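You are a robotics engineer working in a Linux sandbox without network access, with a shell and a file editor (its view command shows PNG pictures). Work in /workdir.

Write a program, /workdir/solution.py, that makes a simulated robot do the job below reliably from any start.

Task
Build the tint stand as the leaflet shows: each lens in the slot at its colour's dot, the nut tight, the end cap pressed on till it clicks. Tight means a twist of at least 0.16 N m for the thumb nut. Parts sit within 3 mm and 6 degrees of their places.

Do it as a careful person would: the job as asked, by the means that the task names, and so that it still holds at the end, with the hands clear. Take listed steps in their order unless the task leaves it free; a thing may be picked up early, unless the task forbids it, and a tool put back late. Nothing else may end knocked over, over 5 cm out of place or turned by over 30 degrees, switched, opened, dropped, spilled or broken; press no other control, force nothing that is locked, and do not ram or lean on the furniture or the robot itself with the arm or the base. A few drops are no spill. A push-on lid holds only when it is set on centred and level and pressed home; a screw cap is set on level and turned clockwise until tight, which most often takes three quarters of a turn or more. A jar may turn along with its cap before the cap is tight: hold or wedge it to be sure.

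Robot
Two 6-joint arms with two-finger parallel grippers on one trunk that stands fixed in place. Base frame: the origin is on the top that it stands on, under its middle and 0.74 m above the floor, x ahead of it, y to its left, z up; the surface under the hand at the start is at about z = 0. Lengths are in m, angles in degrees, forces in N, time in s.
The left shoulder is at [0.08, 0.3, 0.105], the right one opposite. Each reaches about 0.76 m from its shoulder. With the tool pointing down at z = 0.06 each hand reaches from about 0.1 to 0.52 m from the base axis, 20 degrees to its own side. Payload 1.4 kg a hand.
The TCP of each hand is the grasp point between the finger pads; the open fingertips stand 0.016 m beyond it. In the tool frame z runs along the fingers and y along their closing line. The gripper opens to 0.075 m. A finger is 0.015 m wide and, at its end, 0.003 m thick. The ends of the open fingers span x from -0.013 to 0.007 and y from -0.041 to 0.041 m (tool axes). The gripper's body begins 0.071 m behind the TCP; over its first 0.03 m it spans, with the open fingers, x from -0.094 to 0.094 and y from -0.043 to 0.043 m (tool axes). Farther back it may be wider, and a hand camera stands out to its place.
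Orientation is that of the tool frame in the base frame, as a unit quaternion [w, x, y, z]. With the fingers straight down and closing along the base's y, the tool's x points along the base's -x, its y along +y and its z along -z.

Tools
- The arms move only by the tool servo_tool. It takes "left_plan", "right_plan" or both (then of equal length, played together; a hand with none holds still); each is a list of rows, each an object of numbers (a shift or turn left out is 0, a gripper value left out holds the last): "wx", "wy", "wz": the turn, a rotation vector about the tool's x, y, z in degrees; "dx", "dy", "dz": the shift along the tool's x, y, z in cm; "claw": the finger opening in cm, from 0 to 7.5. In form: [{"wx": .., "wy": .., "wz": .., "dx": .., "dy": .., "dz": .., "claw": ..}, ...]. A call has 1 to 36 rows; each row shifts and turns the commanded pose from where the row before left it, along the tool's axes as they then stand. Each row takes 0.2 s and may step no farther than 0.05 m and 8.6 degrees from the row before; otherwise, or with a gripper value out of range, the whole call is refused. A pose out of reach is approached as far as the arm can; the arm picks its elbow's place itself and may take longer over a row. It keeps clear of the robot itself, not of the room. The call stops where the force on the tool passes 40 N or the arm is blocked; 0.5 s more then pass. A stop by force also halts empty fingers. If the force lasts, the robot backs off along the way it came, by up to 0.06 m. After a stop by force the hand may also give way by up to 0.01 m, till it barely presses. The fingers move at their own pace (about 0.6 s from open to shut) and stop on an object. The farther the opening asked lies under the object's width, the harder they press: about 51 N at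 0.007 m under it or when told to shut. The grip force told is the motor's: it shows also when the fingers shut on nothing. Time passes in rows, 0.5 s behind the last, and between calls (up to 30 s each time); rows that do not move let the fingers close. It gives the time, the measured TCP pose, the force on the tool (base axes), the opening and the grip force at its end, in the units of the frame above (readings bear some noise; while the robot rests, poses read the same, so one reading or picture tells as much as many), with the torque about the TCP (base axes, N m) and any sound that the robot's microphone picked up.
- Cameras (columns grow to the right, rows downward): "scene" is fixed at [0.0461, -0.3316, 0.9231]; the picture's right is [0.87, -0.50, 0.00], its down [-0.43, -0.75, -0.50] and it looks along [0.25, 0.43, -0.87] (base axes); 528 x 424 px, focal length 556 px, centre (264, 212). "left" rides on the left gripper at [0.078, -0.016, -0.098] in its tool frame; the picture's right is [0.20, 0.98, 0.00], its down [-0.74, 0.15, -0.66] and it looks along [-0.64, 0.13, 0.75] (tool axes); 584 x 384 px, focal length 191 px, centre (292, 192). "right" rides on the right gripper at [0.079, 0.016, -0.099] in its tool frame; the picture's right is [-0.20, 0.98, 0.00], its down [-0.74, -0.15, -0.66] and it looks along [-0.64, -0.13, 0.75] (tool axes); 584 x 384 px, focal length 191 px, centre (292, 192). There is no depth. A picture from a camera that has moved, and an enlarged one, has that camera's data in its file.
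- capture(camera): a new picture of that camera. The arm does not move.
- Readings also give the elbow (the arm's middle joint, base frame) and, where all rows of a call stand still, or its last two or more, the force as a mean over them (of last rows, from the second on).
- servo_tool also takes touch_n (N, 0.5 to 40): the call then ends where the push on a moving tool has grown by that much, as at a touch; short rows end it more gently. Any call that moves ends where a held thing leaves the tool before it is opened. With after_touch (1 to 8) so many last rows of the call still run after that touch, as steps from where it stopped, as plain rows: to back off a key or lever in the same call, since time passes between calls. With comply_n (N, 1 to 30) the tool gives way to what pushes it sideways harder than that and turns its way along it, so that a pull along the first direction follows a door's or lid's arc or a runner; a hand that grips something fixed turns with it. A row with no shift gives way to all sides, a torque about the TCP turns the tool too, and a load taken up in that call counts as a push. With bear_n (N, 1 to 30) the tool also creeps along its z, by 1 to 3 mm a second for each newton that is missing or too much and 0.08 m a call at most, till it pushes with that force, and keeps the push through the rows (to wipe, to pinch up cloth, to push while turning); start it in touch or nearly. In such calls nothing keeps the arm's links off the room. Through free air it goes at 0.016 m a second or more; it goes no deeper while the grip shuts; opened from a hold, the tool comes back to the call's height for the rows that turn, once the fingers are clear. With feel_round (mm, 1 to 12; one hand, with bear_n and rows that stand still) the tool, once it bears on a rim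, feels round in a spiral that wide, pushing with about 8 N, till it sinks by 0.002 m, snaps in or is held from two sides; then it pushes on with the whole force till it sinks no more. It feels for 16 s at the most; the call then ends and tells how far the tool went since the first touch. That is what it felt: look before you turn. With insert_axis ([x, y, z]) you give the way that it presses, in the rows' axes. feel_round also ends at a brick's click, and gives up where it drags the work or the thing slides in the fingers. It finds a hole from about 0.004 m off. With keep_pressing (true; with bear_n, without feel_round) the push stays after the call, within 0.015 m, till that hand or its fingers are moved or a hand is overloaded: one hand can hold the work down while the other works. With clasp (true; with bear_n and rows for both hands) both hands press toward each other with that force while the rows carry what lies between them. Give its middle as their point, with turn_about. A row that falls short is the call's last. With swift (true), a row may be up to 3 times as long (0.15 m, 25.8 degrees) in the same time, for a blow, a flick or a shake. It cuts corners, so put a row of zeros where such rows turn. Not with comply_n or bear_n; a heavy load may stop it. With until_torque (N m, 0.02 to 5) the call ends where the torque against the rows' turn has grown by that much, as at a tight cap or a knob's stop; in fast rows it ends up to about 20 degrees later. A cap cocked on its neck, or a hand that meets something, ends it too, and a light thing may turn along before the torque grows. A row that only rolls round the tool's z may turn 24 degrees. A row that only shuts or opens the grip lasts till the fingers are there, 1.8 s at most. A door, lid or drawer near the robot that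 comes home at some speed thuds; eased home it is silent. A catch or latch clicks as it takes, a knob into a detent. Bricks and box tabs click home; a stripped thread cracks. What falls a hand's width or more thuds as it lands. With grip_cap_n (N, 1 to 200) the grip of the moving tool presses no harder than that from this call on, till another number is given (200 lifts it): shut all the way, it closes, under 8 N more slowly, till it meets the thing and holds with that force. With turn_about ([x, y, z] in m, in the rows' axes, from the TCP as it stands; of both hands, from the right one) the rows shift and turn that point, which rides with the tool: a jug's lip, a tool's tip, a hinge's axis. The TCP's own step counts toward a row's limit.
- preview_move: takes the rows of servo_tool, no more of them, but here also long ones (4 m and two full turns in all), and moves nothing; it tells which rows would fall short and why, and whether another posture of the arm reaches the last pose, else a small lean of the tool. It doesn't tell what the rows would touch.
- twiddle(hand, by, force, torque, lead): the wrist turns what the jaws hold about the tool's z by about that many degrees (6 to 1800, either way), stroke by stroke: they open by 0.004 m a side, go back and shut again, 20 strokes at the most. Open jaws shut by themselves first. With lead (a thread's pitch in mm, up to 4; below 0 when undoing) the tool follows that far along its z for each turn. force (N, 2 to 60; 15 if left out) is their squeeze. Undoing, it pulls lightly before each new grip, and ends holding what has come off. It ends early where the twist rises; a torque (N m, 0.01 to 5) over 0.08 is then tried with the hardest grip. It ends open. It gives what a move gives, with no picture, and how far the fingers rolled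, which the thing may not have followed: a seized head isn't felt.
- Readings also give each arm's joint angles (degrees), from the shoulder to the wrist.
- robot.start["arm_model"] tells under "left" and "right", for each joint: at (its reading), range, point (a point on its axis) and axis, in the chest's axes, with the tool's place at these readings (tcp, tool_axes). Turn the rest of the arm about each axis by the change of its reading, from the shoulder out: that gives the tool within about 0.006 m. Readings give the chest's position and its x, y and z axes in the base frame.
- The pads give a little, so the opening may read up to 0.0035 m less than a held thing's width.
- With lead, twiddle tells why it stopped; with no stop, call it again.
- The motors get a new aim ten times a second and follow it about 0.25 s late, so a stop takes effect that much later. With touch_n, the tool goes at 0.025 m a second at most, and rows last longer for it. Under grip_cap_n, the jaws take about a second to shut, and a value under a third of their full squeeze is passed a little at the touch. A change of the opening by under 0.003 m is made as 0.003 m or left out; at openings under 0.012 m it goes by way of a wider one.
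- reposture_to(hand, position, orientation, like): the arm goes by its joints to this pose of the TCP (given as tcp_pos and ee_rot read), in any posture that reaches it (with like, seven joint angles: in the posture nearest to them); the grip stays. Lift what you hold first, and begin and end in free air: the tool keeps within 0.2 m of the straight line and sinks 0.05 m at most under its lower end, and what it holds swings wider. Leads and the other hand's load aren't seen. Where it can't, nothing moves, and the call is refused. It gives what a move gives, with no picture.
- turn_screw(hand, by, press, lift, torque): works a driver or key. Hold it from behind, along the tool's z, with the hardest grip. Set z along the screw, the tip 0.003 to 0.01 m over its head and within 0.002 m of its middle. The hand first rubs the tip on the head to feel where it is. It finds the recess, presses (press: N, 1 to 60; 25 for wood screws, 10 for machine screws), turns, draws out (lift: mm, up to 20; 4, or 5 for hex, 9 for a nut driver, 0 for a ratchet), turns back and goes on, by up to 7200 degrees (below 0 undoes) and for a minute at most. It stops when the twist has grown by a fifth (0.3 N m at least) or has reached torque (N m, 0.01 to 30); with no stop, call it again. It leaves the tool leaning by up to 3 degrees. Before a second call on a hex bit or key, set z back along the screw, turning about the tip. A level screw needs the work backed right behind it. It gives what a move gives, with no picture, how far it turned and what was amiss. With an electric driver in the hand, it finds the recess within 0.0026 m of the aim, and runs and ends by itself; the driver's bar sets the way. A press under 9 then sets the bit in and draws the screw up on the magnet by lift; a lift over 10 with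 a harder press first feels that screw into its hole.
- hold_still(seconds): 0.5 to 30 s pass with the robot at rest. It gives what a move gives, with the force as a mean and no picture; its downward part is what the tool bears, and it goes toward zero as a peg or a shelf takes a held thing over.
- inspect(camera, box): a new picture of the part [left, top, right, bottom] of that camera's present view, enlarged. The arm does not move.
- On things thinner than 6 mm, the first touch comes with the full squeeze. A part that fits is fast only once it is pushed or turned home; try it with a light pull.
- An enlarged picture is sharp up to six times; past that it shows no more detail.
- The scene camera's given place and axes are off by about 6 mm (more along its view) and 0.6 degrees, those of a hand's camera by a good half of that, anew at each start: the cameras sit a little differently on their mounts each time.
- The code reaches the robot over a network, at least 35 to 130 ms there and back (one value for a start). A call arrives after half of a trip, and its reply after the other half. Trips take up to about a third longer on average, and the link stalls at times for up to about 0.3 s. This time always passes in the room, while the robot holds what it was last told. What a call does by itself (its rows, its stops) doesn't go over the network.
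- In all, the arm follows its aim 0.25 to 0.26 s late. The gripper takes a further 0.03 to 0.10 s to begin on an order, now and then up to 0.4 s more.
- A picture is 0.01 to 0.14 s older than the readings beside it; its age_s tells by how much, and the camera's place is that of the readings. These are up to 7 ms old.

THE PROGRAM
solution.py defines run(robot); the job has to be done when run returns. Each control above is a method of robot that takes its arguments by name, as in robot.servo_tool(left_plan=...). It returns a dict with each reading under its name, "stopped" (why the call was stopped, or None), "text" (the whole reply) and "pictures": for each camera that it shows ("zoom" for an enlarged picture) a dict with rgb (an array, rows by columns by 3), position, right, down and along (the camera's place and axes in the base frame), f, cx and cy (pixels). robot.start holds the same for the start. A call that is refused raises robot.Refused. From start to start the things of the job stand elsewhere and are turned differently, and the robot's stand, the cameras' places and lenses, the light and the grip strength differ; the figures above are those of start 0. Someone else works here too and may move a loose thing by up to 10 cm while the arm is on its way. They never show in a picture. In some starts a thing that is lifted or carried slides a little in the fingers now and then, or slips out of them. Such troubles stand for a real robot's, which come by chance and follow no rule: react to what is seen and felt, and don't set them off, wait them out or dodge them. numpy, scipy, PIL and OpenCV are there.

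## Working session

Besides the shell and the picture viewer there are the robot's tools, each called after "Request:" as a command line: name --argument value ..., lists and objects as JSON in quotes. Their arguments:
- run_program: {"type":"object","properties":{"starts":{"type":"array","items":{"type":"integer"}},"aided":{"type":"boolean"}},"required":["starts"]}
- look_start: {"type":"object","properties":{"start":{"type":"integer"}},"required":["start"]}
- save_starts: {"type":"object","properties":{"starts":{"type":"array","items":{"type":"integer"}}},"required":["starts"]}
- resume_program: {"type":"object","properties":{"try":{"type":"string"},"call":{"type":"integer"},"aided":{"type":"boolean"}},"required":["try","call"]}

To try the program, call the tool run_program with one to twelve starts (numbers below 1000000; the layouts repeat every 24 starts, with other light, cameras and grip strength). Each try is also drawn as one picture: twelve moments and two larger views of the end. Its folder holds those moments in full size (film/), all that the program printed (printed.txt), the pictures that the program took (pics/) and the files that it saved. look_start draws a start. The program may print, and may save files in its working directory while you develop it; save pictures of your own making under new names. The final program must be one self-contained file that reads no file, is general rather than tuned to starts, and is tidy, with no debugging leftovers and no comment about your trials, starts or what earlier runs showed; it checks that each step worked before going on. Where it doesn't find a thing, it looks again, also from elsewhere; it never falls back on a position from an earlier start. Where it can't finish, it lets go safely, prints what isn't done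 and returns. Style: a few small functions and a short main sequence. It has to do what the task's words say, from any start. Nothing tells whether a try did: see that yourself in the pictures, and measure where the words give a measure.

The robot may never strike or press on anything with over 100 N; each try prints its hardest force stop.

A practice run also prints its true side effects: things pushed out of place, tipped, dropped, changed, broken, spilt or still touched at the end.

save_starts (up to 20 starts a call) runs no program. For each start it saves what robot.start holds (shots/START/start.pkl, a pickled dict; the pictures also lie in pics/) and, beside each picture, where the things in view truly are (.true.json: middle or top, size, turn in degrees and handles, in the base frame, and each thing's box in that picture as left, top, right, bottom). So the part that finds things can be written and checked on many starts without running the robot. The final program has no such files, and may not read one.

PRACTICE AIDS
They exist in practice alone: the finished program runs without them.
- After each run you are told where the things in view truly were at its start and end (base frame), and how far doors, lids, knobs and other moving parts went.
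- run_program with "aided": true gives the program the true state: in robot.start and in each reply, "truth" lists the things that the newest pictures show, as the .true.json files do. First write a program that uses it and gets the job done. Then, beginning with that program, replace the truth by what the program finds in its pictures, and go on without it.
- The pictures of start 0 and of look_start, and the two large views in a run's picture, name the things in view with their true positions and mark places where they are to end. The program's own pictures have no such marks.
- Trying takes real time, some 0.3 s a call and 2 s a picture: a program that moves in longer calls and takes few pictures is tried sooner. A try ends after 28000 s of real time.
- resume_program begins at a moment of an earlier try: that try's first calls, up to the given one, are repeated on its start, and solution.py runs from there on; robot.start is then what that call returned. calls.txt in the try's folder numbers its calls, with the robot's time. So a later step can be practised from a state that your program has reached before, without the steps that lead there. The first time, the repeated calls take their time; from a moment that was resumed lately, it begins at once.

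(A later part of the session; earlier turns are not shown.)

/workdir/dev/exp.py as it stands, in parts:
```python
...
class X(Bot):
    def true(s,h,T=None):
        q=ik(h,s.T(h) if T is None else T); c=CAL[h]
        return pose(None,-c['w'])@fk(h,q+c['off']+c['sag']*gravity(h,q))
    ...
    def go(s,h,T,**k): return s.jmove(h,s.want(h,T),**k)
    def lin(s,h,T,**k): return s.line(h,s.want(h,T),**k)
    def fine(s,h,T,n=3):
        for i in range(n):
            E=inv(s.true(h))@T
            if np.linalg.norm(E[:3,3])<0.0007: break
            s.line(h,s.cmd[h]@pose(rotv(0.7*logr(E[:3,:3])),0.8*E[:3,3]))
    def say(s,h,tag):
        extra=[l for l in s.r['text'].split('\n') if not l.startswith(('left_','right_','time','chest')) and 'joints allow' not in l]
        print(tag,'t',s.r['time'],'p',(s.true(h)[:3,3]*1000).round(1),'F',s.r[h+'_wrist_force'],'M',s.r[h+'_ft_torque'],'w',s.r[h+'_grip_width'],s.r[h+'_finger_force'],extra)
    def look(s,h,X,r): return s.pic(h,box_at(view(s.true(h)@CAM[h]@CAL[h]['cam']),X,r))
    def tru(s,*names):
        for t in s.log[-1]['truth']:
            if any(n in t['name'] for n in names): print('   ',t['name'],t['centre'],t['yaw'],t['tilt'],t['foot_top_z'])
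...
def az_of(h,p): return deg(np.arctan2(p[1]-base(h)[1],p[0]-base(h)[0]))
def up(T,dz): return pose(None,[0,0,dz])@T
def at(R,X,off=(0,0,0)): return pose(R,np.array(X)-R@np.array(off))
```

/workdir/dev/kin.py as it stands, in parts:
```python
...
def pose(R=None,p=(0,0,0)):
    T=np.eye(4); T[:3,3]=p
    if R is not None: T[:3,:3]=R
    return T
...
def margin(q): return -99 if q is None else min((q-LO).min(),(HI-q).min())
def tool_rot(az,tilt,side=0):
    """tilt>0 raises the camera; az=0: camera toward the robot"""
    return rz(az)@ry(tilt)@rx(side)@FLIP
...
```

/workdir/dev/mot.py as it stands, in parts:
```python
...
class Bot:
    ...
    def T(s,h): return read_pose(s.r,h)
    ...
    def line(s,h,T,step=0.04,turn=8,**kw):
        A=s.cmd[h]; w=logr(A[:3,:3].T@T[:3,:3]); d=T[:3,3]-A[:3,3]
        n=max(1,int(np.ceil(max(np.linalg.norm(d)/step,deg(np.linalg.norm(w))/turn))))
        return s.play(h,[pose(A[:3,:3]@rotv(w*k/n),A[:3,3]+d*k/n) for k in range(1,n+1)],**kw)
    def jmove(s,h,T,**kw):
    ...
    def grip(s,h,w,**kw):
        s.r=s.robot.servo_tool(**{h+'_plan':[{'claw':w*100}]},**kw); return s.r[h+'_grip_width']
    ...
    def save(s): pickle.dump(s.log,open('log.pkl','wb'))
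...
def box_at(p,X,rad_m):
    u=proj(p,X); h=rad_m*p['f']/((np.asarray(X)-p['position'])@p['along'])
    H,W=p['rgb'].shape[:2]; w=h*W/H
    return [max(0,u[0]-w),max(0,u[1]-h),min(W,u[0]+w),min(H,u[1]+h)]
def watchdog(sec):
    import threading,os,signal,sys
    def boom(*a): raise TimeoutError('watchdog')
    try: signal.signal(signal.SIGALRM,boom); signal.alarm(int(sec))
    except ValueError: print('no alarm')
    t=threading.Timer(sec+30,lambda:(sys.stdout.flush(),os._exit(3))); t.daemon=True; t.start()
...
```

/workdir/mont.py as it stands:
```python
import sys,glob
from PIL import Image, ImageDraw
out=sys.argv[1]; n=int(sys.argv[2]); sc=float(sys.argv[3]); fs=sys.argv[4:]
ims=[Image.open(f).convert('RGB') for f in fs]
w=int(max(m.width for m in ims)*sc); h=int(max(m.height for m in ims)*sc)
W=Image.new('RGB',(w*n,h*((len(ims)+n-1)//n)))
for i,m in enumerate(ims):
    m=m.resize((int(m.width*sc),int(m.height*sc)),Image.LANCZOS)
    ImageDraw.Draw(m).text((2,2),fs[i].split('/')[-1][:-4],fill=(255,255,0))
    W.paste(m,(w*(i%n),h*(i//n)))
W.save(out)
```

View /workdir/shots/11/pics/000_scene.png

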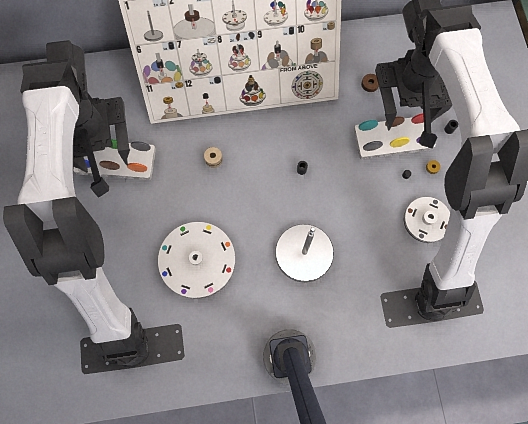

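```bash
cd /workdir; cat > dev/exp2.py <<'E'
from exp import *
S=np.array([0.198,-0.064,0])
class Y(X):
    def lift(b):
        for h in SIDE:
            p=b.T(h)[:3,3]
            b.jmove(h,pose(tool_rot(az_of(h,p),-30),[p[0],p[1],0.28]))
            b.park(h)
    def park(b,h): b.jmove(h,fk(h,np.array([SIDE[h]*35,-12,86,84,0,0])))
    def pick(b,h,G,claw,cap=200,hov=0.06):
        b.go(h,pose(G[:3,:3]@ry(0),[G[0,3],G[1,3],0.16 if margin(ik(h,up(G,0.16-G[2,3])))>3 else 0.12]),claw=claw)
        b.lin(h,up(G,0.03)); b.fine(h,up(G,0.03)); b.lin(h,G,step=0.015); b.fine(h,G); b.grip(h,0,grip_cap_n=cap); b.say(h,'grip')
        b.lin(h,up(G,hov))
    def thing(b,name,near):
        c=[t for t in b.log[-1]['truth'] if name in t['name']]
        return min(c,key=lambda t:np.linalg.norm(np.array(t['centre'][:2])-near[:2])) if c else None
    def show(b,h,name,X,r=0.05):
        b.look(h,X,r); t=b.thing(name,X); print('   ',name,t and (t['centre'],t['yaw'],t['tilt'],t['foot_top_z'])); return t
    def about(b,h,P,a,dz=0):
        return pose(None,P+[0,0,dz])@pose(rz(a))@pose(None,-P)@b.cmd[h]
E
cat > solution.py <<'E'
import sys; sys.path.insert(0,'/workdir/dev')
from exp2 import *
def run(robot):
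    watchdog(500)
    b=Y(robot); off=(-0.003,0,0.006)
    try:
        b.lift(); h='right'
        P=np.array([0.562,-0.278,0.011]); G=at(tool_rot(az_of(h,P),-28),P,off)
        b.pick(h,G,0.06,40,0.2)
        R=tool_rot(az_of(h,S),-28); G=at(R,S+[0,0,0.217],off)
        b.go(h,up(G,0.02)); b.lin(h,G); b.fine(h,G); t=b.show(h,'collar',S+[0,0,0.2])
        b.lin(h,up(G,-0.07),step=0.01,touch_n=12); b.say(h,'down'); b.show(h,'collar',S+[0,0,0.15])
        b.grip(h,0.055); b.say(h,'open'); b.lin(h,up(G,0.02)); b.show(h,'collar',S+[0,0,0.02],0.08); b.park(h)
        h='left'; P=np.array([0.216,0.155,0.024]); a=az_of(h,S)
        G=at(tool_rot(a+25-48,-30),P,off); b.pick(h,G,0.05,200,0.12)
        b.go(h,at(tool_rot(a,-30),P+[0,0,0.225],off))
        G=at(tool_rot(a+25,-30),S+[0,0,0.24],off); print(ik(h,G))
        b.go(h,up(G,0.005)); b.fine(h,G); t=b.show(h,'large',S+[0,0,0.22])
        G=pose(None,np.r_[S[:2]-t['centre'][:2],0])@G; b.fine(h,G); b.show(h,'large',S+[0,0,0.22]); b.say(h,'over')
        for i in range(8):
            b.line(h,up(b.cmd[h],-0.007)); b.say(h,'down')
        b.show(h,'large',S+[0,0,0.18]); b.show(h,'spindle',S+[0,0,0.18])
        for i in range(7):
            b.line(h,b.about(h,S,2,-0.001)); b.say(h,'turn'); 
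            if i%2: b.show(h,'large',S+[0,0,0.18])
        b.tru('spindle')
    finally: b.save()
E
```

```text
(no output)
```

Request:
run_program --starts '[11]' --aided true

```text
start 11: the program crashed; ended at 18 s after 14 calls; force stops 0; side effects: ts collar is still touched; picture: runs/014_start11/film.png
truly, at the start (base frame, m): spindle base middle [0.198, -0.064, 0.1], turned 13.0 degrees; foot collar middle [0.562, -0.278, 0.007], turned 144.0 degrees; sample lens middle [0.447, -0.359, 0.031], turned -90.0 degrees; sample lens middle [0.422, 0.254, 0.031], turned -103.0 degrees; sample lens middle [0.399, -0.301, 0.031], turned -90.0 degrees; sample lens middle [0.482, 0.299, 0.031], turned -103.0 degrees; sample lens middle [0.447, -0.243, 0.031], turned -90.0 degrees; sample lens middle [0.449, 0.367, 0.031], turned -103.0 degrees; sample lens middle [0.399, -0.359, 0.031], turned -90.0 degrees; sample lens middle [0.496, 0.356, 0.031], turned -103.0 degrees; large tier middle [0.216, 0.155, 0.015], turned -27.0 degrees; sample lens middle [0.399, -0.243, 0.031], turned -90.0 degrees; sample lens middle [0.436, 0.31, 0.031], turned -103.0 degrees; sample lens middle [0.469, 0.243, 0.031], turned -103.0 degrees; sample lens middle [0.447, -0.301, 0.031], turned -90.0 degrees; small tier middle [0.23, -0.33, 0.015], turned -124.0 degrees
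truly, at the end (base frame, m): spindle base middle [0.198, -0.064, 0.1], turned 13.0 degrees; foot collar middle [0.563, -0.279, 0.007], turned 142.0 degrees; sample lens middle [0.447, -0.359, 0.031], turned -90.0 degrees; sample lens middle [0.422, 0.254, 0.031], turned -103.0 degrees; sample lens middle [0.399, -0.301, 0.031], turned -90.0 degrees; sample lens middle [0.482, 0.299, 0.031], turned -103.0 degrees; sample lens middle [0.447, -0.243, 0.031], turned -90.0 degrees; sample lens middle [0.449, 0.367, 0.031], turned -103.0 degrees; sample lens middle [0.399, -0.359, 0.031], turned -90.0 degrees; sample lens middle [0.496, 0.356, 0.031], turned -103.0 degrees; large tier middle [0.216, 0.155, 0.015], turned -27.0 degrees; sample lens middle [0.399, -0.243, 0.031], turned -90.0 degrees; sample lens middle [0.436, 0.31, 0.031], turned -103.0 degrees; sample lens middle [0.469, 0.243, 0.031], turned -103.0 degrees; sample lens middle [0.447, -0.301, 0.031], turned -90.0 degrees; small tier middle [0.23, -0.33, 0.015], turned -124.0 degrees
grip t 18.0 p [ 559.8 -277.2   15.3] F [-0.3, -0.2, 1.0] M [-0.01, 0.02, 0.07] w 0.0382 31.9 []
Traceback (most recent call last):
  File "solution.py", line 9, in run
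    b.pick(h,G,0.06,40,0.2)
    ~~~~~~^^^^^^^^^^^^^^^^^
  File "/workdir/dev/exp2.py", line 13, in pick
    b.lin(h,up(G,hov))
    ~~~~~^^^^^^^^^^^^^
  File "/workdir/dev/exp.py", line 12, in lin
    def lin(s,h,T,**k): return s.line(h,s.want(h,T),**k)
                                        ~~~~~~^^^^^
  File "/workdir/dev/exp.py", line 10, in want
    return fk(h,q-c['off']-c['sag']*gravity(h,q))
                ~^~~~~~~~~
TypeError: unsupported operand type(s) for -: 'NoneType' and 'float'
```

```bash
cd /workdir; sed -i 's/b.pick(h,G,0.06,40,0.2)/b.pick(h,G,0.06,40,0.09); b.go(h,pose(tool_rot(0,-28),[0.35,-0.28,0.24]))/' solution.py
```

```text
(no output)
```

Request:
run_program --starts '[11]' --aided true

```text
start 11: the program ran to its end; ended at 66 s after 68 calls; force stops 0; side effects: ts low is still touched; picture: runs/015_start11/film.png
truly, at the start (base frame, m): spindle base middle [0.198, -0.064, 0.1], turned 13.0 degrees; foot collar middle [0.562, -0.278, 0.007], turned 144.0 degrees; sample lens middle [0.447, -0.359, 0.031], turned -90.0 degrees; sample lens middle [0.422, 0.254, 0.031], turned -103.0 degrees; sample lens middle [0.399, -0.301, 0.031], turned -90.0 degrees; sample lens middle [0.482, 0.299, 0.031], turned -103.0 degrees; sample lens middle [0.447, -0.243, 0.031], turned -90.0 degrees; sample lens middle [0.449, 0.367, 0.031], turned -103.0 degrees; sample lens middle [0.399, -0.359, 0.031], turned -90.0 degrees; sample lens middle [0.496, 0.356, 0.031], turned -103.0 degrees; large tier middle [0.216, 0.155, 0.015], turned -27.0 degrees; sample lens middle [0.399, -0.243, 0.031], turned -90.0 degrees; sample lens middle [0.436, 0.31, 0.031], turned -103.0 degrees; sample lens middle [0.469, 0.243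, 0.031], turned -103.0 degrees; sample lens middle [0.447, -0.301, 0.031], turned -90.0 degrees; small tier middle [0.23, -0.33, 0.015], turned -124.0 degrees
truly, at the end (base frame, m): spindle base middle [0.198, -0.064, 0.1], turned 13.0 degrees; sample lens middle [0.447, -0.359, 0.031], turned -90.0 degrees; sample lens middle [0.422, 0.254, 0.031], turned -103.0 degrees; sample lens middle [0.399, -0.301, 0.031], turned -90.0 degrees; sample lens middle [0.482, 0.299, 0.031], turned -103.0 degrees; sample lens middle [0.447, -0.243, 0.031], turned -90.0 degrees; sample lens middle [0.449, 0.367, 0.031], turned -103.0 degrees; sample lens middle [0.399, -0.359, 0.031], turned -90.0 degrees; sample lens middle [0.496, 0.356, 0.031], turned -103.0 degrees; large tier middle [0.199, -0.066, 0.183], turned 31.0 degrees; sample lens middle [0.399, -0.243, 0.031], turned -90.0 degrees; sample lens middle [0.436, 0.31, 0.031], turned -103.0 degrees; sample lens middle [0.469, 0.243, 0.031], turned -103.0 degrees; sample lens middle [0.447, -0.301, 0.031], turned -90.0 degrees; small tier middle [0.23, -0.33, 0.015], turned -124.0 degrees; tier spacer middle [0.379, -0.09, 0.014], turned 113.0 degrees
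2 32.1 ["stopped in row 2 (right hand): the force on the tool changed by as much as was asked; the commanded pose now lies on the row's line, as far along as the tool got"]
    collar ([0.198, -0.067, 0.206], -161.0, 1, [0.198, 0.214])
open t 29.3 p [195.7 -67.4 217.2] F [-0.1, -0.4, 0.2] M [0.0, -0.02, 0.01] w 0.0552 0.1 ['heard: thud']
    collar ([0.198, -0.064, 0.021], -166.0, 0, [0.014, 0.028])
grip t 44.4 p [217.  157.1  27.7] F [-2.8, 3.6, 13.1] M [-0.05, -0.27, 0.04] w 0.0276 54.0 []
[-72.7998  14.5119  62.1118  76.4874  13.831   25.241 ]
    large ([0.199, -0.066, 0.226], 20.0, 1, [0.209, 0.243])
    large ([0.196, -0.063, 0.226], 19.0, 1, [0.21, 0.243])
over t 53.8 p [192.4 -56.5 243.9] F [1.6, -6.0, 2.5] M [0.11, 0.02, 0.05] w 0.0276 54.0 []
down t 54.7 p [192.9 -55.8 235.6] F [2.3, -6.6, 1.4] M [0.08, 0.04, 0.04] w 0.0276 53.8 []
down t 55.4 p [192.4 -55.  231. ] F [1.3, -4.3, 3.1] M [0.11, 0.04, 0.08] w 0.0276 54.1 []
down t 56.2 p [192.1 -55.2 229.2] F [-1.0, -0.6, 10.8] M [0.05, 0.08, 0.05] w 0.0276 54.2 []
down t 57.0 p [192.3 -54.6 227.1] F [-3.3, 4.9, 16.9] M [-0.04, 0.06, 0.05] w 0.0276 54.1 []
down t 57.8 p [192.7 -55.3 222.7] F [-4.1, 7.2, 21.5] M [-0.06, 0.03, 0.05] w 0.0276 54.6 []
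down t 58.6 p [192.5 -54.5 219.3] F [-5.8, 8.7, 29.1] M [-0.14, 0.01, 0.06] w 0.0276 54.0 []
down t 59.4 p [192.7 -57.1 199.2] F [-0.1, 0.4, -2.2] M [0.12, -0.02, 0.03] w 0.0276 53.9 []
down t 60.1 p [192.6 -56.8 196.3] F [-2.2, 1.5, 15.1] M [0.16, 0.05, 0.04] w 0.0276 54.2 []
    large ([0.196, -0.065, 0.183], 18.0, 1, [0.166, 0.2])
    spindle ([0.198, -0.064, 0.1], 13.0, 0, [0.0, 0.199])
turn t 61.1 p [193.1 -57.6 196.6] F [-3.0, 7.9, 9.2] M [0.06, 0.0, -0.12] w 0.0276 54.1 []
turn t 61.9 p [193.2 -58.2 196.2] F [-3.3, 7.5, 10.9] M [0.07, 0.03, -0.12] w 0.0276 54.1 []
    large ([0.197, -0.066, 0.183], 21.0, 1, [0.166, 0.201])
turn t 62.9 p [193.4 -58.7 196. ] F [-3.8, 7.6, 12.3] M [0.05, 0.03, -0.11] w 0.0276 54.2 []
turn t 63.7 p [193.8 -59.5 195.9] F [-2.2, 3.7, 18.3] M [0.12, 0.02, -0.12] w 0.0276 53.9 []
    large ([0.198, -0.066, 0.183], 25.0, 1, [0.166, 0.2])
turn t 64.6 p [194.  -59.8 195.8] F [-4.0, 7.8, 15.0] M [0.07, 0.08, -0.14] w 0.0276 54.1 []
turn t 65.4 p [194.  -60.2 195.4] F [-4.0, 6.9, 18.3] M [0.03, 0.09, -0.14] w 0.0276 53.9 []
    large ([0.199, -0.066, 0.183], 29.0, 1, [0.166, 0.2])
turn t 66.3 p [194.2 -59.8 195.1] F [-3.8, 6.7, 18.1] M [0.05, 0.09, -0.1] w 0.0276 54.0 []
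    spindle base [0.198, -0.064, 0.1] 13.0 0 [0.0, 0.199]
```

```bash
cd /workdir; python mont.py pics/m2.png 4 0.75 $(ls runs/015_start11/pics/*.png | grep -v 000_); tail -22 runs/015_start11/calls.txt | cut -c1-100
cat > solution.py <<'E'
import sys; sys.path.insert(0,'/workdir/dev')
from exp2 import *
def run(robot):
    watchdog(500)
    b=Y(robot); h='left'
    try:
        b.line(h,up(b.cmd[h],-0.005)); b.say(h,'press')
        for i in range(14):
            b.line(h,b.about(h,S,-2,0)); b.say(h,'turn'); 
            if i%2: b.show(h,'large',S+[0,0,0.18])
        b.tru('spindle')
    finally: b.save()
E
```

```text
47 53.8 s servo_tool
48 53.9 s inspect
49 54.7 s servo_tool
50 55.4 s servo_tool
51 56.2 s servo_tool
52 57.0 s servo_tool
53 57.8 s servo_tool
54 58.6 s servo_tool
55 59.4 s servo_tool
56 60.1 s servo_tool
57 60.2 s inspect
58 60.3 s inspect
59 61.1 s servo_tool
60 61.9 s servo_tool
61 62.0 s inspect
62 62.9 s servo_tool
63 63.7 s servo_tool
64 63.8 s inspect
65 64.6 s servo_tool
66 65.4 s servo_tool
67 65.5 s inspect
68 66.3 s servo_tool
```

View /workdir/pics/m2.png

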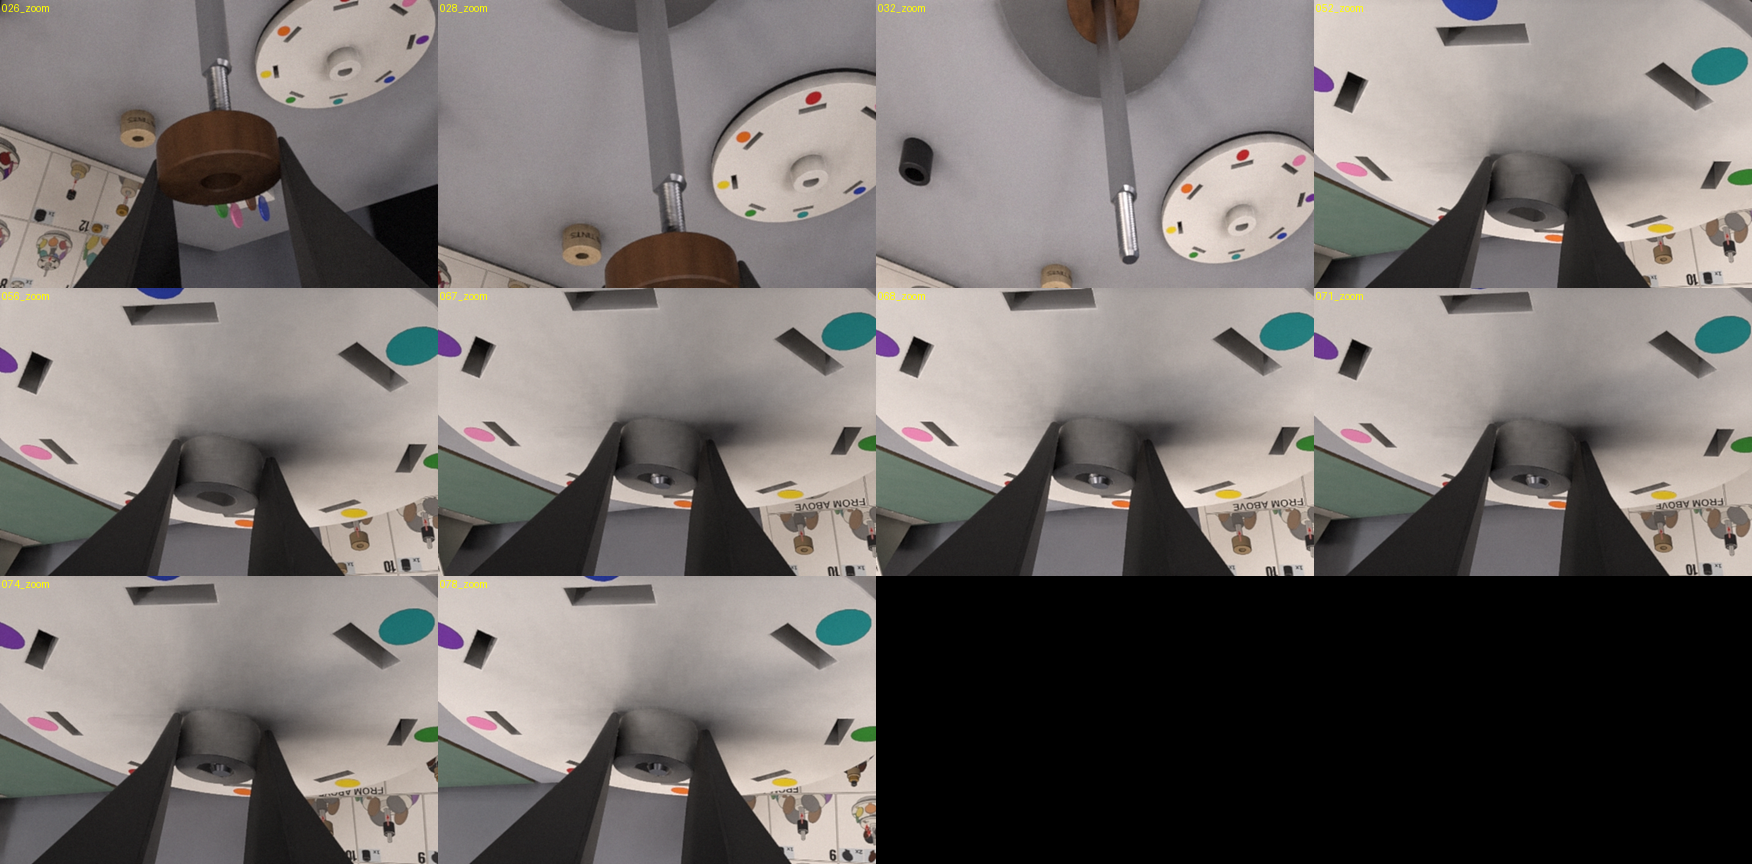

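Request:
resume_program --try "015_start11" --call 56 --aided true

```text
start 11: the program ran to its end; ended at 73 s after 22 calls; force stops 0; side effects: ts low is still touched; picture: runs/016_start11/film.png
truly, at the start (base frame, m): spindle base middle [0.198, -0.064, 0.1], turned 13.0 degrees; foot collar middle [0.562, -0.278, 0.007], turned 144.0 degrees; sample lens middle [0.447, -0.359, 0.031], turned -90.0 degrees; sample lens middle [0.422, 0.254, 0.031], turned -103.0 degrees; sample lens middle [0.399, -0.301, 0.031], turned -90.0 degrees; sample lens middle [0.482, 0.299, 0.031], turned -103.0 degrees; sample lens middle [0.447, -0.243, 0.031], turned -90.0 degrees; sample lens middle [0.449, 0.367, 0.031], turned -103.0 degrees; sample lens middle [0.399, -0.359, 0.031], turned -90.0 degrees; sample lens middle [0.496, 0.356, 0.031], turned -103.0 degrees; large tier middle [0.216, 0.155, 0.015], turned -27.0 degrees; sample lens middle [0.399, -0.243, 0.031], turned -90.0 degrees; sample lens middle [0.436, 0.31, 0.031], turned -103.0 degrees; sample lens middle [0.469, 0.243, 0.031], turned -103.0 degrees; sample lens middle [0.447, -0.301, 0.031], turned -90.0 degrees; small tier middle [0.23, -0.33, 0.015], turned -124.0 degrees
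truly, at the end (base frame, m): spindle base middle [0.198, -0.064, 0.1], turned 13.0 degrees; sample lens middle [0.447, -0.359, 0.031], turned -90.0 degrees; sample lens middle [0.422, 0.254, 0.031], turned -103.0 degrees; sample lens middle [0.399, -0.301, 0.031], turned -90.0 degrees; sample lens middle [0.482, 0.299, 0.031], turned -103.0 degrees; sample lens middle [0.447, -0.243, 0.031], turned -90.0 degrees; sample lens middle [0.449, 0.367, 0.031], turned -103.0 degrees; sample lens middle [0.399, -0.359, 0.031], turned -90.0 degrees; sample lens middle [0.496, 0.356, 0.031], turned -103.0 degrees; large tier middle [0.197, -0.066, 0.183], turned -8.0 degrees; sample lens middle [0.399, -0.243, 0.031], turned -90.0 degrees; sample lens middle [0.436, 0.31, 0.031], turned -103.0 degrees; sample lens middle [0.469, 0.243, 0.031], turned -103.0 degrees; sample lens middle [0.447, -0.301, 0.031], turned -90.0 degrees; small tier middle [0.23, -0.33, 0.015], turned -124.0 degrees; tier spacer middle [0.379, -0.09, 0.014], turned 113.0 degrees
press t 60.9 p [192.7 -56.9 195.3] F [-4.3, 3.8, 18.4] M [0.15, 0.05, 0.04] w 0.0276 54.3 []
turn t 61.9 p [193.2 -56.9 195. ] F [-5.8, 5.4, 18.9] M [0.19, 0.03, 0.15] w 0.0276 54.6 []
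turn t 62.7 p [193.6 -56.6 194.7] F [-4.9, 5.3, 19.3] M [0.2, 0.03, 0.15] w 0.0276 53.7 []
    large ([0.197, -0.066, 0.183], 15.0, 2, [0.165, 0.201])
turn t 63.6 p [194.1 -56.4 195.1] F [-4.3, 5.3, 18.9] M [0.19, 0.01, 0.17] w 0.0276 54.6 []
turn t 64.4 p [194.2 -56.6 195.1] F [-5.0, 5.2, 18.9] M [0.17, 0.07, 0.14] w 0.0276 53.5 []
    large ([0.197, -0.066, 0.183], 11.0, 1, [0.166, 0.2])
turn t 65.3 p [194.3 -56.5 194.9] F [-4.9, 5.5, 19.1] M [0.17, 0.05, 0.16] w 0.0276 53.9 []
turn t 66.0 p [194.6 -56.3 194.7] F [-5.9, 5.4, 19.9] M [0.15, 0.08, 0.19] w 0.0276 53.8 []
    large ([0.197, -0.066, 0.183], 7.0, 1, [0.166, 0.201])
turn t 66.9 p [194.8 -56.2 194.5] F [-4.5, 5.4, 19.1] M [0.16, 0.04, 0.15] w 0.0276 54.1 []
turn t 67.7 p [195.1 -56.  194.8] F [-3.8, 4.5, 18.5] M [0.19, 0.0, 0.14] w 0.0276 54.4 []
    large ([0.197, -0.066, 0.183], 3.0, 1, [0.165, 0.201])
turn t 68.6 p [195.7 -56.1 194.4] F [-4.2, 7.4, 16.0] M [0.15, 0.05, 0.17] w 0.0276 54.2 []
turn t 69.4 p [195.9 -55.8 194.8] F [-4.3, 7.6, 16.6] M [0.18, 0.05, 0.15] w 0.0276 53.6 []
    large ([0.197, -0.066, 0.183], 0.0, 1, [0.166, 0.2])
turn t 70.2 p [196.2 -55.9 194.4] F [-4.6, 9.0, 15.8] M [0.07, 0.02, 0.13] w 0.0276 53.9 []
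turn t 71.0 p [196.2 -55.8 194.5] F [-3.4, 6.6, 17.1] M [0.2, 0.03, 0.17] w 0.0276 54.4 []
    large ([0.197, -0.066, 0.183], -4.0, 1, [0.166, 0.2])
turn t 71.9 p [196.6 -55.4 194.7] F [-3.7, 6.8, 18.0] M [0.09, -0.02, 0.15] w 0.0276 54.2 []
turn t 72.7 p [197.  -55.6 194.1] F [-5.1, 9.0, 15.1] M [0.07, -0.01, 0.12] w 0.0276 53.9 []
    large ([0.197, -0.066, 0.183], -8.0, 1, [0.166, 0.2])
    spindle base [0.198, -0.064, 0.1] 13.0 0 [0.0, 0.199]
```

```bash
cd /workdir; cat > solution.py <<'E'
import sys; sys.path.insert(0,'/workdir/dev')
from exp2 import *
def run(robot):
    watchdog(500)
    b=Y(robot)
    try:
        b.lift()
        for h in SIDE:
            for da,tilt,d,z in [(0,-25,0.07,0.26),(0,-30,0.0,0.23),(45,-35,0.0,0.23),(-45,-35,0.0,0.23),(0,-25,0.11,0.26)]:
                a=az_of(h,S)+da
                G=pose(tool_rot(a,tilt),S+rz(a)@[d,0,z])
                if margin(ik(h,G))<3: print('skip',h,da,tilt); continue
                b.go(h,G,claw=0.07); b.look(h,S+[0,0,0.178],0.024); b.log[-1]['tag']='top'
                if d!=0.11: b.look(h,S+[0,0,0.014],0.08); b.log[-1]['tag']='foot'
            b.lin(h,up(G,0.02));b.park(h)
    finally: b.save()
E
```

```text
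(no output)
```

Request:
run_program --starts '[11]'

```text
start 11: the program crashed; ended at 16 s after 13 calls; force stops 0; side effects: none; picture: runs/017_start11/film.png
truly, at the start (base frame, m): spindle base middle [0.198, -0.064, 0.1], turned 13.0 degrees; foot collar middle [0.562, -0.278, 0.007], turned 144.0 degrees; sample lens middle [0.447, -0.359, 0.031], turned -90.0 degrees; sample lens middle [0.422, 0.254, 0.031], turned -103.0 degrees; sample lens middle [0.399, -0.301, 0.031], turned -90.0 degrees; sample lens middle [0.482, 0.299, 0.031], turned -103.0 degrees; sample lens middle [0.447, -0.243, 0.031], turned -90.0 degrees; sample lens middle [0.449, 0.367, 0.031], turned -103.0 degrees; sample lens middle [0.399, -0.359, 0.031], turned -90.0 degrees; sample lens middle [0.496, 0.356, 0.031], turned -103.0 degrees; large tier middle [0.216, 0.155, 0.015], turned -27.0 degrees; sample lens middle [0.399, -0.243, 0.031], turned -90.0 degrees; sample lens middle [0.436, 0.31, 0.031], turned -103.0 degrees; sample lens middle [0.469, 0.243, 0.031], turned -103.0 degrees; sample lens middle [0.447, -0.301, 0.031], turned -90.0 degrees; small tier middle [0.23, -0.33, 0.015], turned -124.0 degrees
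truly, at the end (base frame, m): spindle base middle [0.198, -0.064, 0.1], turned 13.0 degrees; foot collar middle [0.562, -0.278, 0.007], turned 144.0 degrees; sample lens middle [0.447, -0.359, 0.031], turned -90.0 degrees; sample lens middle [0.422, 0.254, 0.031], turned -103.0 degrees; sample lens middle [0.399, -0.301, 0.031], turned -90.0 degrees; sample lens middle [0.482, 0.299, 0.031], turned -103.0 degrees; sample lens middle [0.447, -0.243, 0.031], turned -90.0 degrees; sample lens middle [0.449, 0.367, 0.031], turned -103.0 degrees; sample lens middle [0.399, -0.359, 0.031], turned -90.0 degrees; sample lens middle [0.496, 0.356, 0.031], turned -103.0 degrees; large tier middle [0.216, 0.155, 0.015], turned -27.0 degrees; sample lens middle [0.399, -0.243, 0.031], turned -90.0 degrees; sample lens middle [0.436, 0.31, 0.031], turned -103.0 degrees; sample lens middle [0.469, 0.243, 0.031], turned -103.0 degrees; sample lens middle [0.447, -0.301, 0.031], turned -90.0 degrees; small tier middle [0.23, -0.33, 0.015], turned -124.0 degrees
skip left 0 -25
skip left 0 -25
Traceback (most recent call last):
  File "solution.py", line 15, in run
    b.lin(h,up(G,0.02));b.park(h)
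    ~~~~~^^^^^^^^^^^^^^
  File "/workdir/dev/exp.py", line 12, in lin
    def lin(s,h,T,**k): return s.line(h,s.want(h,T),**k)
                                        ~~~~~~^^^^^
  File "/workdir/dev/exp.py", line 10, in want
    return fk(h,q-c['off']-c['sag']*gravity(h,q))
                ~^~~~~~~~~
TypeError: unsupported operand type(s) for -: 'NoneType' and 'float'
```

```bash
cd /workdir; python mont.py pics/m2.png 5 0.66 $(ls runs/017_start11/pics/*.png | grep -v 000_)
```

```text
(no output)
```

View /workdir/pics/m2.png

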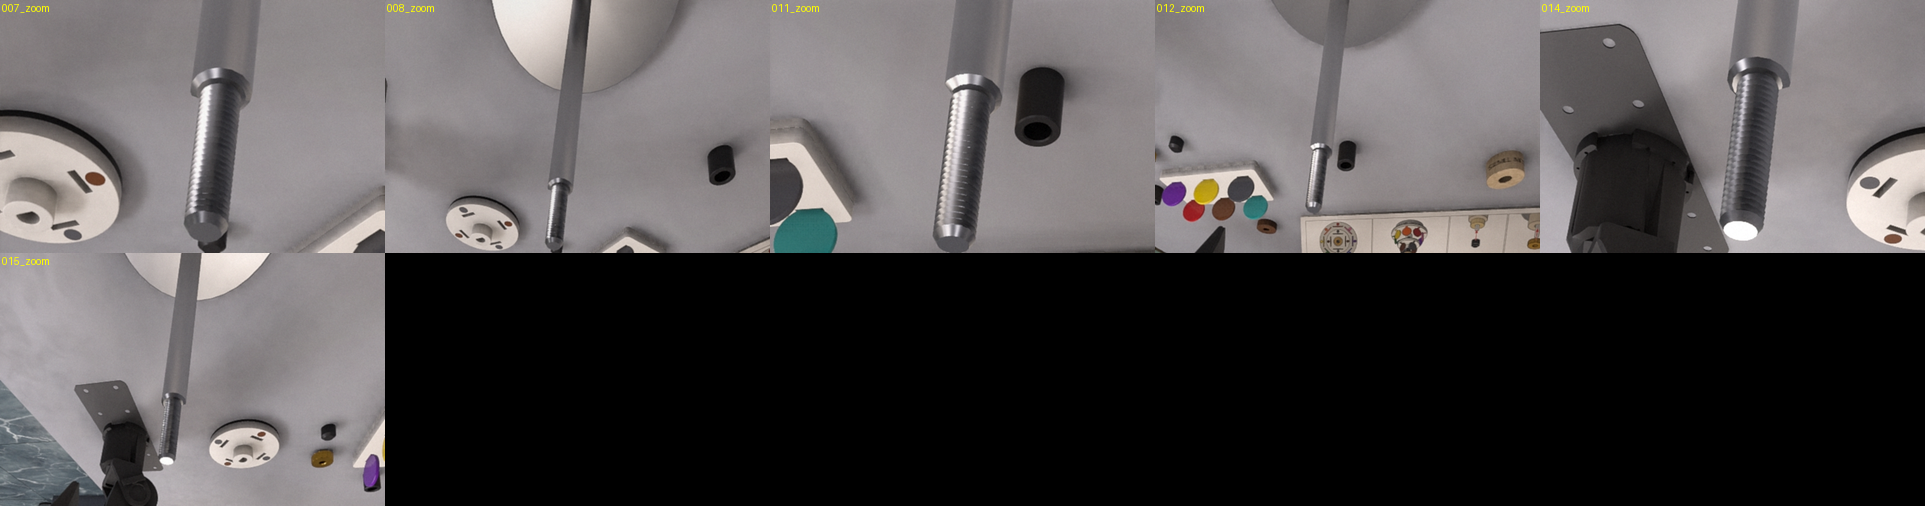

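```bash
cd /workdir; cat > solution.py <<'E'
import sys; sys.path.insert(0,'/workdir/dev')
from exp2 import *
def run(robot):
    watchdog(500)
    b=Y(robot)
    try:
        b.lift()
        for h in ['right']:
            for da,tilt,d,z in [(0,-25,0.07,0.26),(0,-30,0.0,0.23),(45,-35,0.0,0.23),(75,-40,0.0,0.23),(-45,-35,0.0,0.23),(-75,-40,0.0,0.23)]:
                a=az_of(h,S)+da
                G=pose(tool_rot(a,tilt),S+rz(a)@[d,0,z])
                if margin(ik(h,G))<3: print('skip',h,da,tilt); continue
                b.go(h,G,claw=0.07); b.look(h,S+[0,0,0.178],0.024); b.log[-1]['tag']='top'; print(a+180)
                b.look(h,S+[0,0,0.014],0.08); b.log[-1]['tag']='foot'
            b.park(h)
    finally: b.save()
E
```

```text
(no output)
```

Request:
run_program --starts '[11]' --aided true

```text
start 11: the program crashed; ended at 10 s after 7 calls; force stops 0; side effects: none; picture: runs/018_start11/film.png
truly, at the start (base frame, m): spindle base middle [0.198, -0.064, 0.1], turned 13.0 degrees; foot collar middle [0.562, -0.278, 0.007], turned 144.0 degrees; sample lens middle [0.447, -0.359, 0.031], turned -90.0 degrees; sample lens middle [0.422, 0.254, 0.031], turned -103.0 degrees; sample lens middle [0.399, -0.301, 0.031], turned -90.0 degrees; sample lens middle [0.482, 0.299, 0.031], turned -103.0 degrees; sample lens middle [0.447, -0.243, 0.031], turned -90.0 degrees; sample lens middle [0.449, 0.367, 0.031], turned -103.0 degrees; sample lens middle [0.399, -0.359, 0.031], turned -90.0 degrees; sample lens middle [0.496, 0.356, 0.031], turned -103.0 degrees; large tier middle [0.216, 0.155, 0.015], turned -27.0 degrees; sample lens middle [0.399, -0.243, 0.031], turned -90.0 degrees; sample lens middle [0.436, 0.31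, 0.031], turned -103.0 degrees; sample lens middle [0.469, 0.243, 0.031], turned -103.0 degrees; sample lens middle [0.447, -0.301, 0.031], turned -90.0 degrees; small tier middle [0.23, -0.33, 0.015], turned -124.0 degrees
truly, at the end (base frame, m): spindle base middle [0.198, -0.064, 0.1], turned 13.0 degrees; foot collar middle [0.562, -0.278, 0.007], turned 144.0 degrees; sample lens middle [0.447, -0.359, 0.031], turned -90.0 degrees; sample lens middle [0.422, 0.254, 0.031], turned -103.0 degrees; sample lens middle [0.399, -0.301, 0.031], turned -90.0 degrees; sample lens middle [0.482, 0.299, 0.031], turned -103.0 degrees; sample lens middle [0.447, -0.243, 0.031], turned -90.0 degrees; sample lens middle [0.449, 0.367, 0.031], turned -103.0 degrees; sample lens middle [0.399, -0.359, 0.031], turned -90.0 degrees; sample lens middle [0.496, 0.356, 0.031], turned -103.0 degrees; large tier middle [0.216, 0.155, 0.015], turned -27.0 degrees; sample lens middle [0.399, -0.243, 0.031], turned -90.0 degrees; sample lens middle [0.436, 0.31, 0.031], turned -103.0 degrees; sample lens middle [0.469, 0.243, 0.031], turned -103.0 degrees; sample lens middle [0.447, -0.301, 0.031], turned -90.0 degrees; small tier middle [0.23, -0.33, 0.015], turned -124.0 degrees
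239.68321975239604
Traceback (most recent call last):
  File "solution.py", line 14, in run
    b.look(h,S+[0,0,0.014],0.08); b.log[-1]['tag']='foot'
    ~~~~~~^^^^^^^^^^^^^^^^^^^^^^
  File "/workdir/dev/exp.py", line 21, in look
    def look(s,h,X,r): return s.pic(h,box_at(view(s.true(h)@CAM[h]@CAL[h]['cam']),X,r))
                              ~~~~~^^^^^^^^^^^^^^^^^^^^^^^^^^^^^^^^^^^^^^^^^^^^^^^^^^^^
  File "/workdir/dev/mot.py", line 43, in pic
    r=s.robot.capture(camera=cam) if box is None else s.robot.inspect(camera=cam,box=[float(b) for b in box])
                                                      ~~~~~~~~~~~~~~~^^^^^^^^^^^^^^^^^^^^^^^^^^^^^^^^^^^^^^^^
Refused: -5.4094999299968975 is not a number from 0 to 384
```

```bash
cd /workdir; python mont.py pics/m2.png 4 0.8 $(ls runs/018_start11/pics/*.png | grep -v 000_)
```

```text
(no output)
```

View /workdir/pics/m2.png

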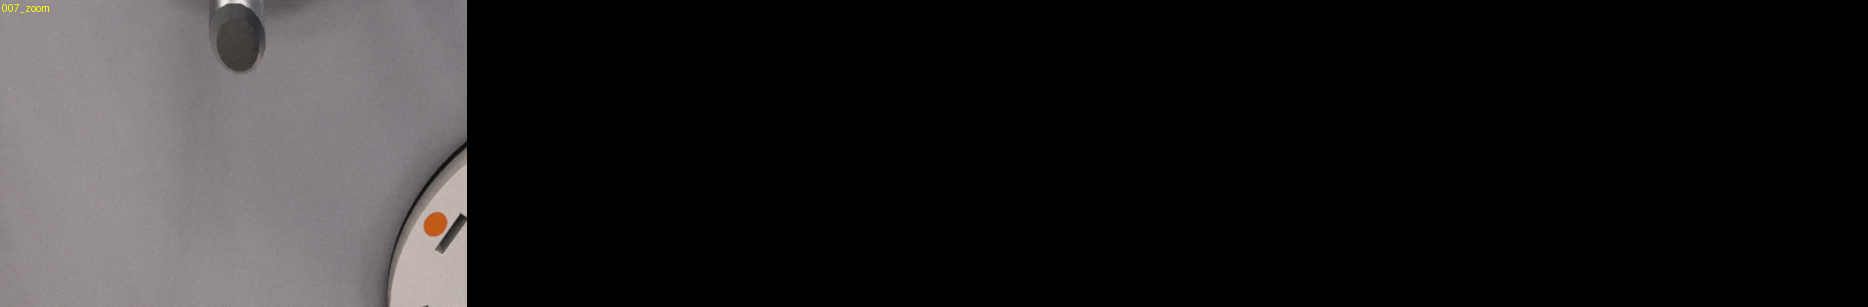

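```bash
cd /workdir; sed -i 's/(0,-25,0.07,0.26),(0,-30,0.0,0.23)/(0,-25,0.03,0.25),(0,-30,0.0,0.23)/' solution.py; python - <<'E'
s=open('dev/mot.py').read()
s=s.replace("    return [max(0,u[0]-w),max(0,u[1]-h),min(W,u[0]+w),min(H,u[1]+h)]","    h=min(h,H/2); w=h*W/H; u=np.clip(u,[w,h],[W-w,H-h])\n    return [max(0,u[0]-w),max(0,u[1]-h),min(W,u[0]+w),min(H,u[1]+h)]")
open('dev/mot.py','w').write(s)
E
```

```text
(no output)
```

Request:
run_program --starts '[11]' --aided true

```text
start 11: the program ran to its end; ended at 19 s after 17 calls; force stops 0; side effects: none; picture: runs/019_start11/film.png
truly, at the start (base frame, m): spindle base middle [0.198, -0.064, 0.1], turned 13.0 degrees; foot collar middle [0.562, -0.278, 0.007], turned 144.0 degrees; sample lens middle [0.447, -0.359, 0.031], turned -90.0 degrees; sample lens middle [0.422, 0.254, 0.031], turned -103.0 degrees; sample lens middle [0.399, -0.301, 0.031], turned -90.0 degrees; sample lens middle [0.482, 0.299, 0.031], turned -103.0 degrees; sample lens middle [0.447, -0.243, 0.031], turned -90.0 degrees; sample lens middle [0.449, 0.367, 0.031], turned -103.0 degrees; sample lens middle [0.399, -0.359, 0.031], turned -90.0 degrees; sample lens middle [0.496, 0.356, 0.031], turned -103.0 degrees; large tier middle [0.216, 0.155, 0.015], turned -27.0 degrees; sample lens middle [0.399, -0.243, 0.031], turned -90.0 degrees; sample lens middle [0.436, 0.31, 0.031], turned -103.0 degrees; sample lens middle [0.469, 0.243, 0.031], turned -103.0 degrees; sample lens middle [0.447, -0.301, 0.031], turned -90.0 degrees; small tier middle [0.23, -0.33, 0.015], turned -124.0 degrees
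truly, at the end (base frame, m): spindle base middle [0.198, -0.064, 0.1], turned 13.0 degrees; foot collar middle [0.562, -0.278, 0.007], turned 144.0 degrees; sample lens middle [0.447, -0.359, 0.031], turned -90.0 degrees; sample lens middle [0.422, 0.254, 0.031], turned -103.0 degrees; sample lens middle [0.399, -0.301, 0.031], turned -90.0 degrees; sample lens middle [0.482, 0.299, 0.031], turned -103.0 degrees; sample lens middle [0.447, -0.243, 0.031], turned -90.0 degrees; sample lens middle [0.449, 0.367, 0.031], turned -103.0 degrees; sample lens middle [0.399, -0.359, 0.031], turned -90.0 degrees; sample lens middle [0.496, 0.356, 0.031], turned -103.0 degrees; large tier middle [0.216, 0.155, 0.015], turned -27.0 degrees; sample lens middle [0.399, -0.243, 0.031], turned -90.0 degrees; sample lens middle [0.436, 0.31, 0.031], turned -103.0 degrees; sample lens middle [0.469, 0.243, 0.031], turned -103.0 degrees; sample lens middle [0.447, -0.301, 0.031], turned -90.0 degrees; small tier middle [0.23, -0.33, 0.015], turned -124.0 degrees
239.68321975239604
239.68321975239604
284.68321975239604
skip right 75 -40
194.68321975239604
skip right -75 -40
```

```bash
cd /workdir; python mont.py pics/m2.png 4 0.8 $(ls runs/019_start11/pics/*.png | grep -v 000_)
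```

```text
(no output)
```

View /workdir/pics/m2.png

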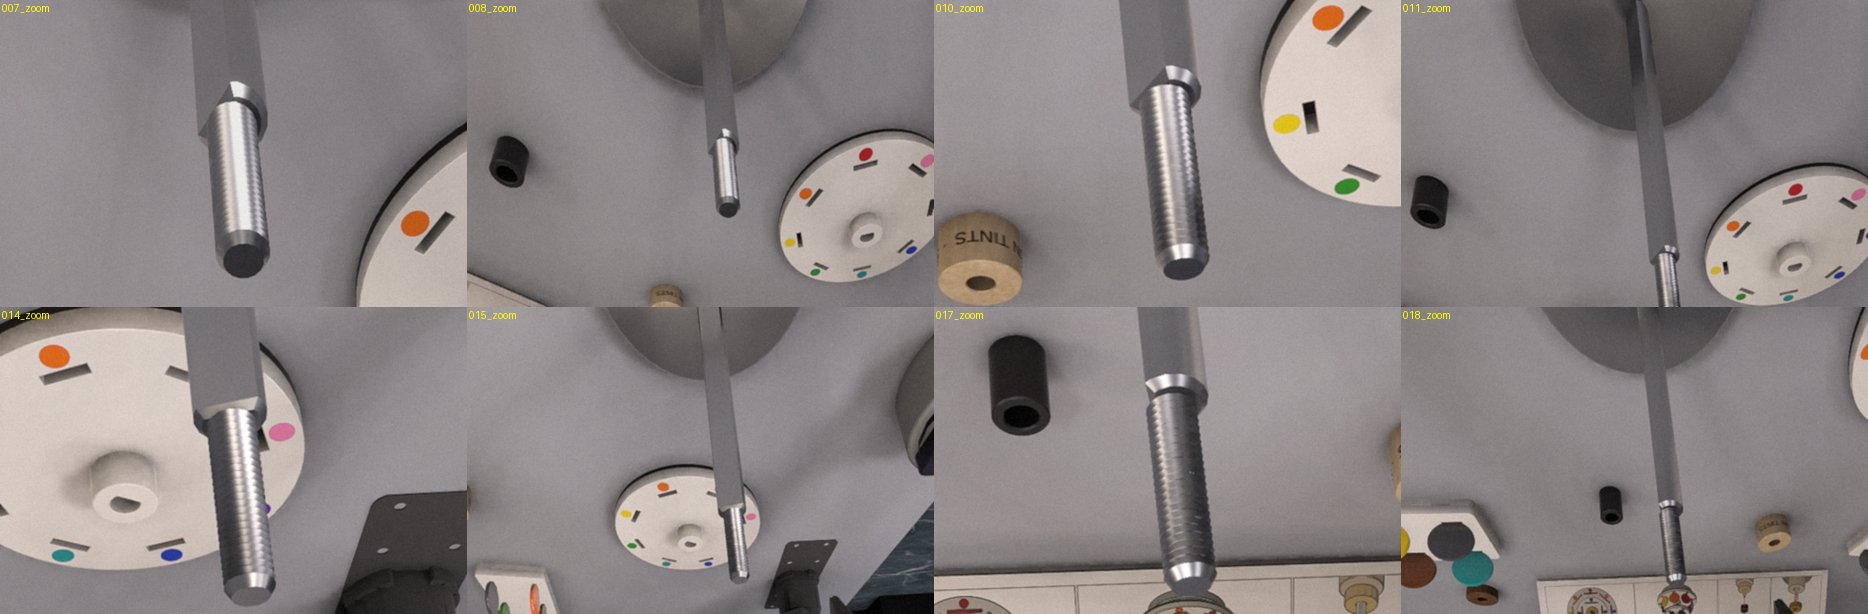

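```bash
cd /workdir; cat >> dev/exp2.py <<'E'
    def feel(b,h,mm,n,rows=3,**k):
        ax=b.true(h)[:3,:3].T@[0,0,-1]; t=b.r['time']
        b.r=b.robot.servo_tool(**{h+'_plan':[{'dz':0}]*rows},bear_n=n,feel_round=mm,insert_axis=ax.tolist(),**k); b.say(h,'feel %.1fs'%(b.r['time']-t)); b.cmd[h]=b.T(h)
E
cat > solution.py <<'E'
import sys; sys.path.insert(0,'/workdir/dev')
from exp2 import *
def run(robot):
    watchdog(500)
    b=Y(robot); h='left'
    try:
        b.feel(h,4,6); b.show(h,'large',S+[0,0,0.18])
        b.tru('spindle')
        if b.true(h)[2,3]<0.185:
            b.grip(h,0.045); b.say(h,'open'); b.line(h,up(b.cmd[h],0.09)); b.show(h,'large',S+[0,0,0.04],0.1); b.park(h)
    finally: b.save()
E
```

```text
(no output)
```

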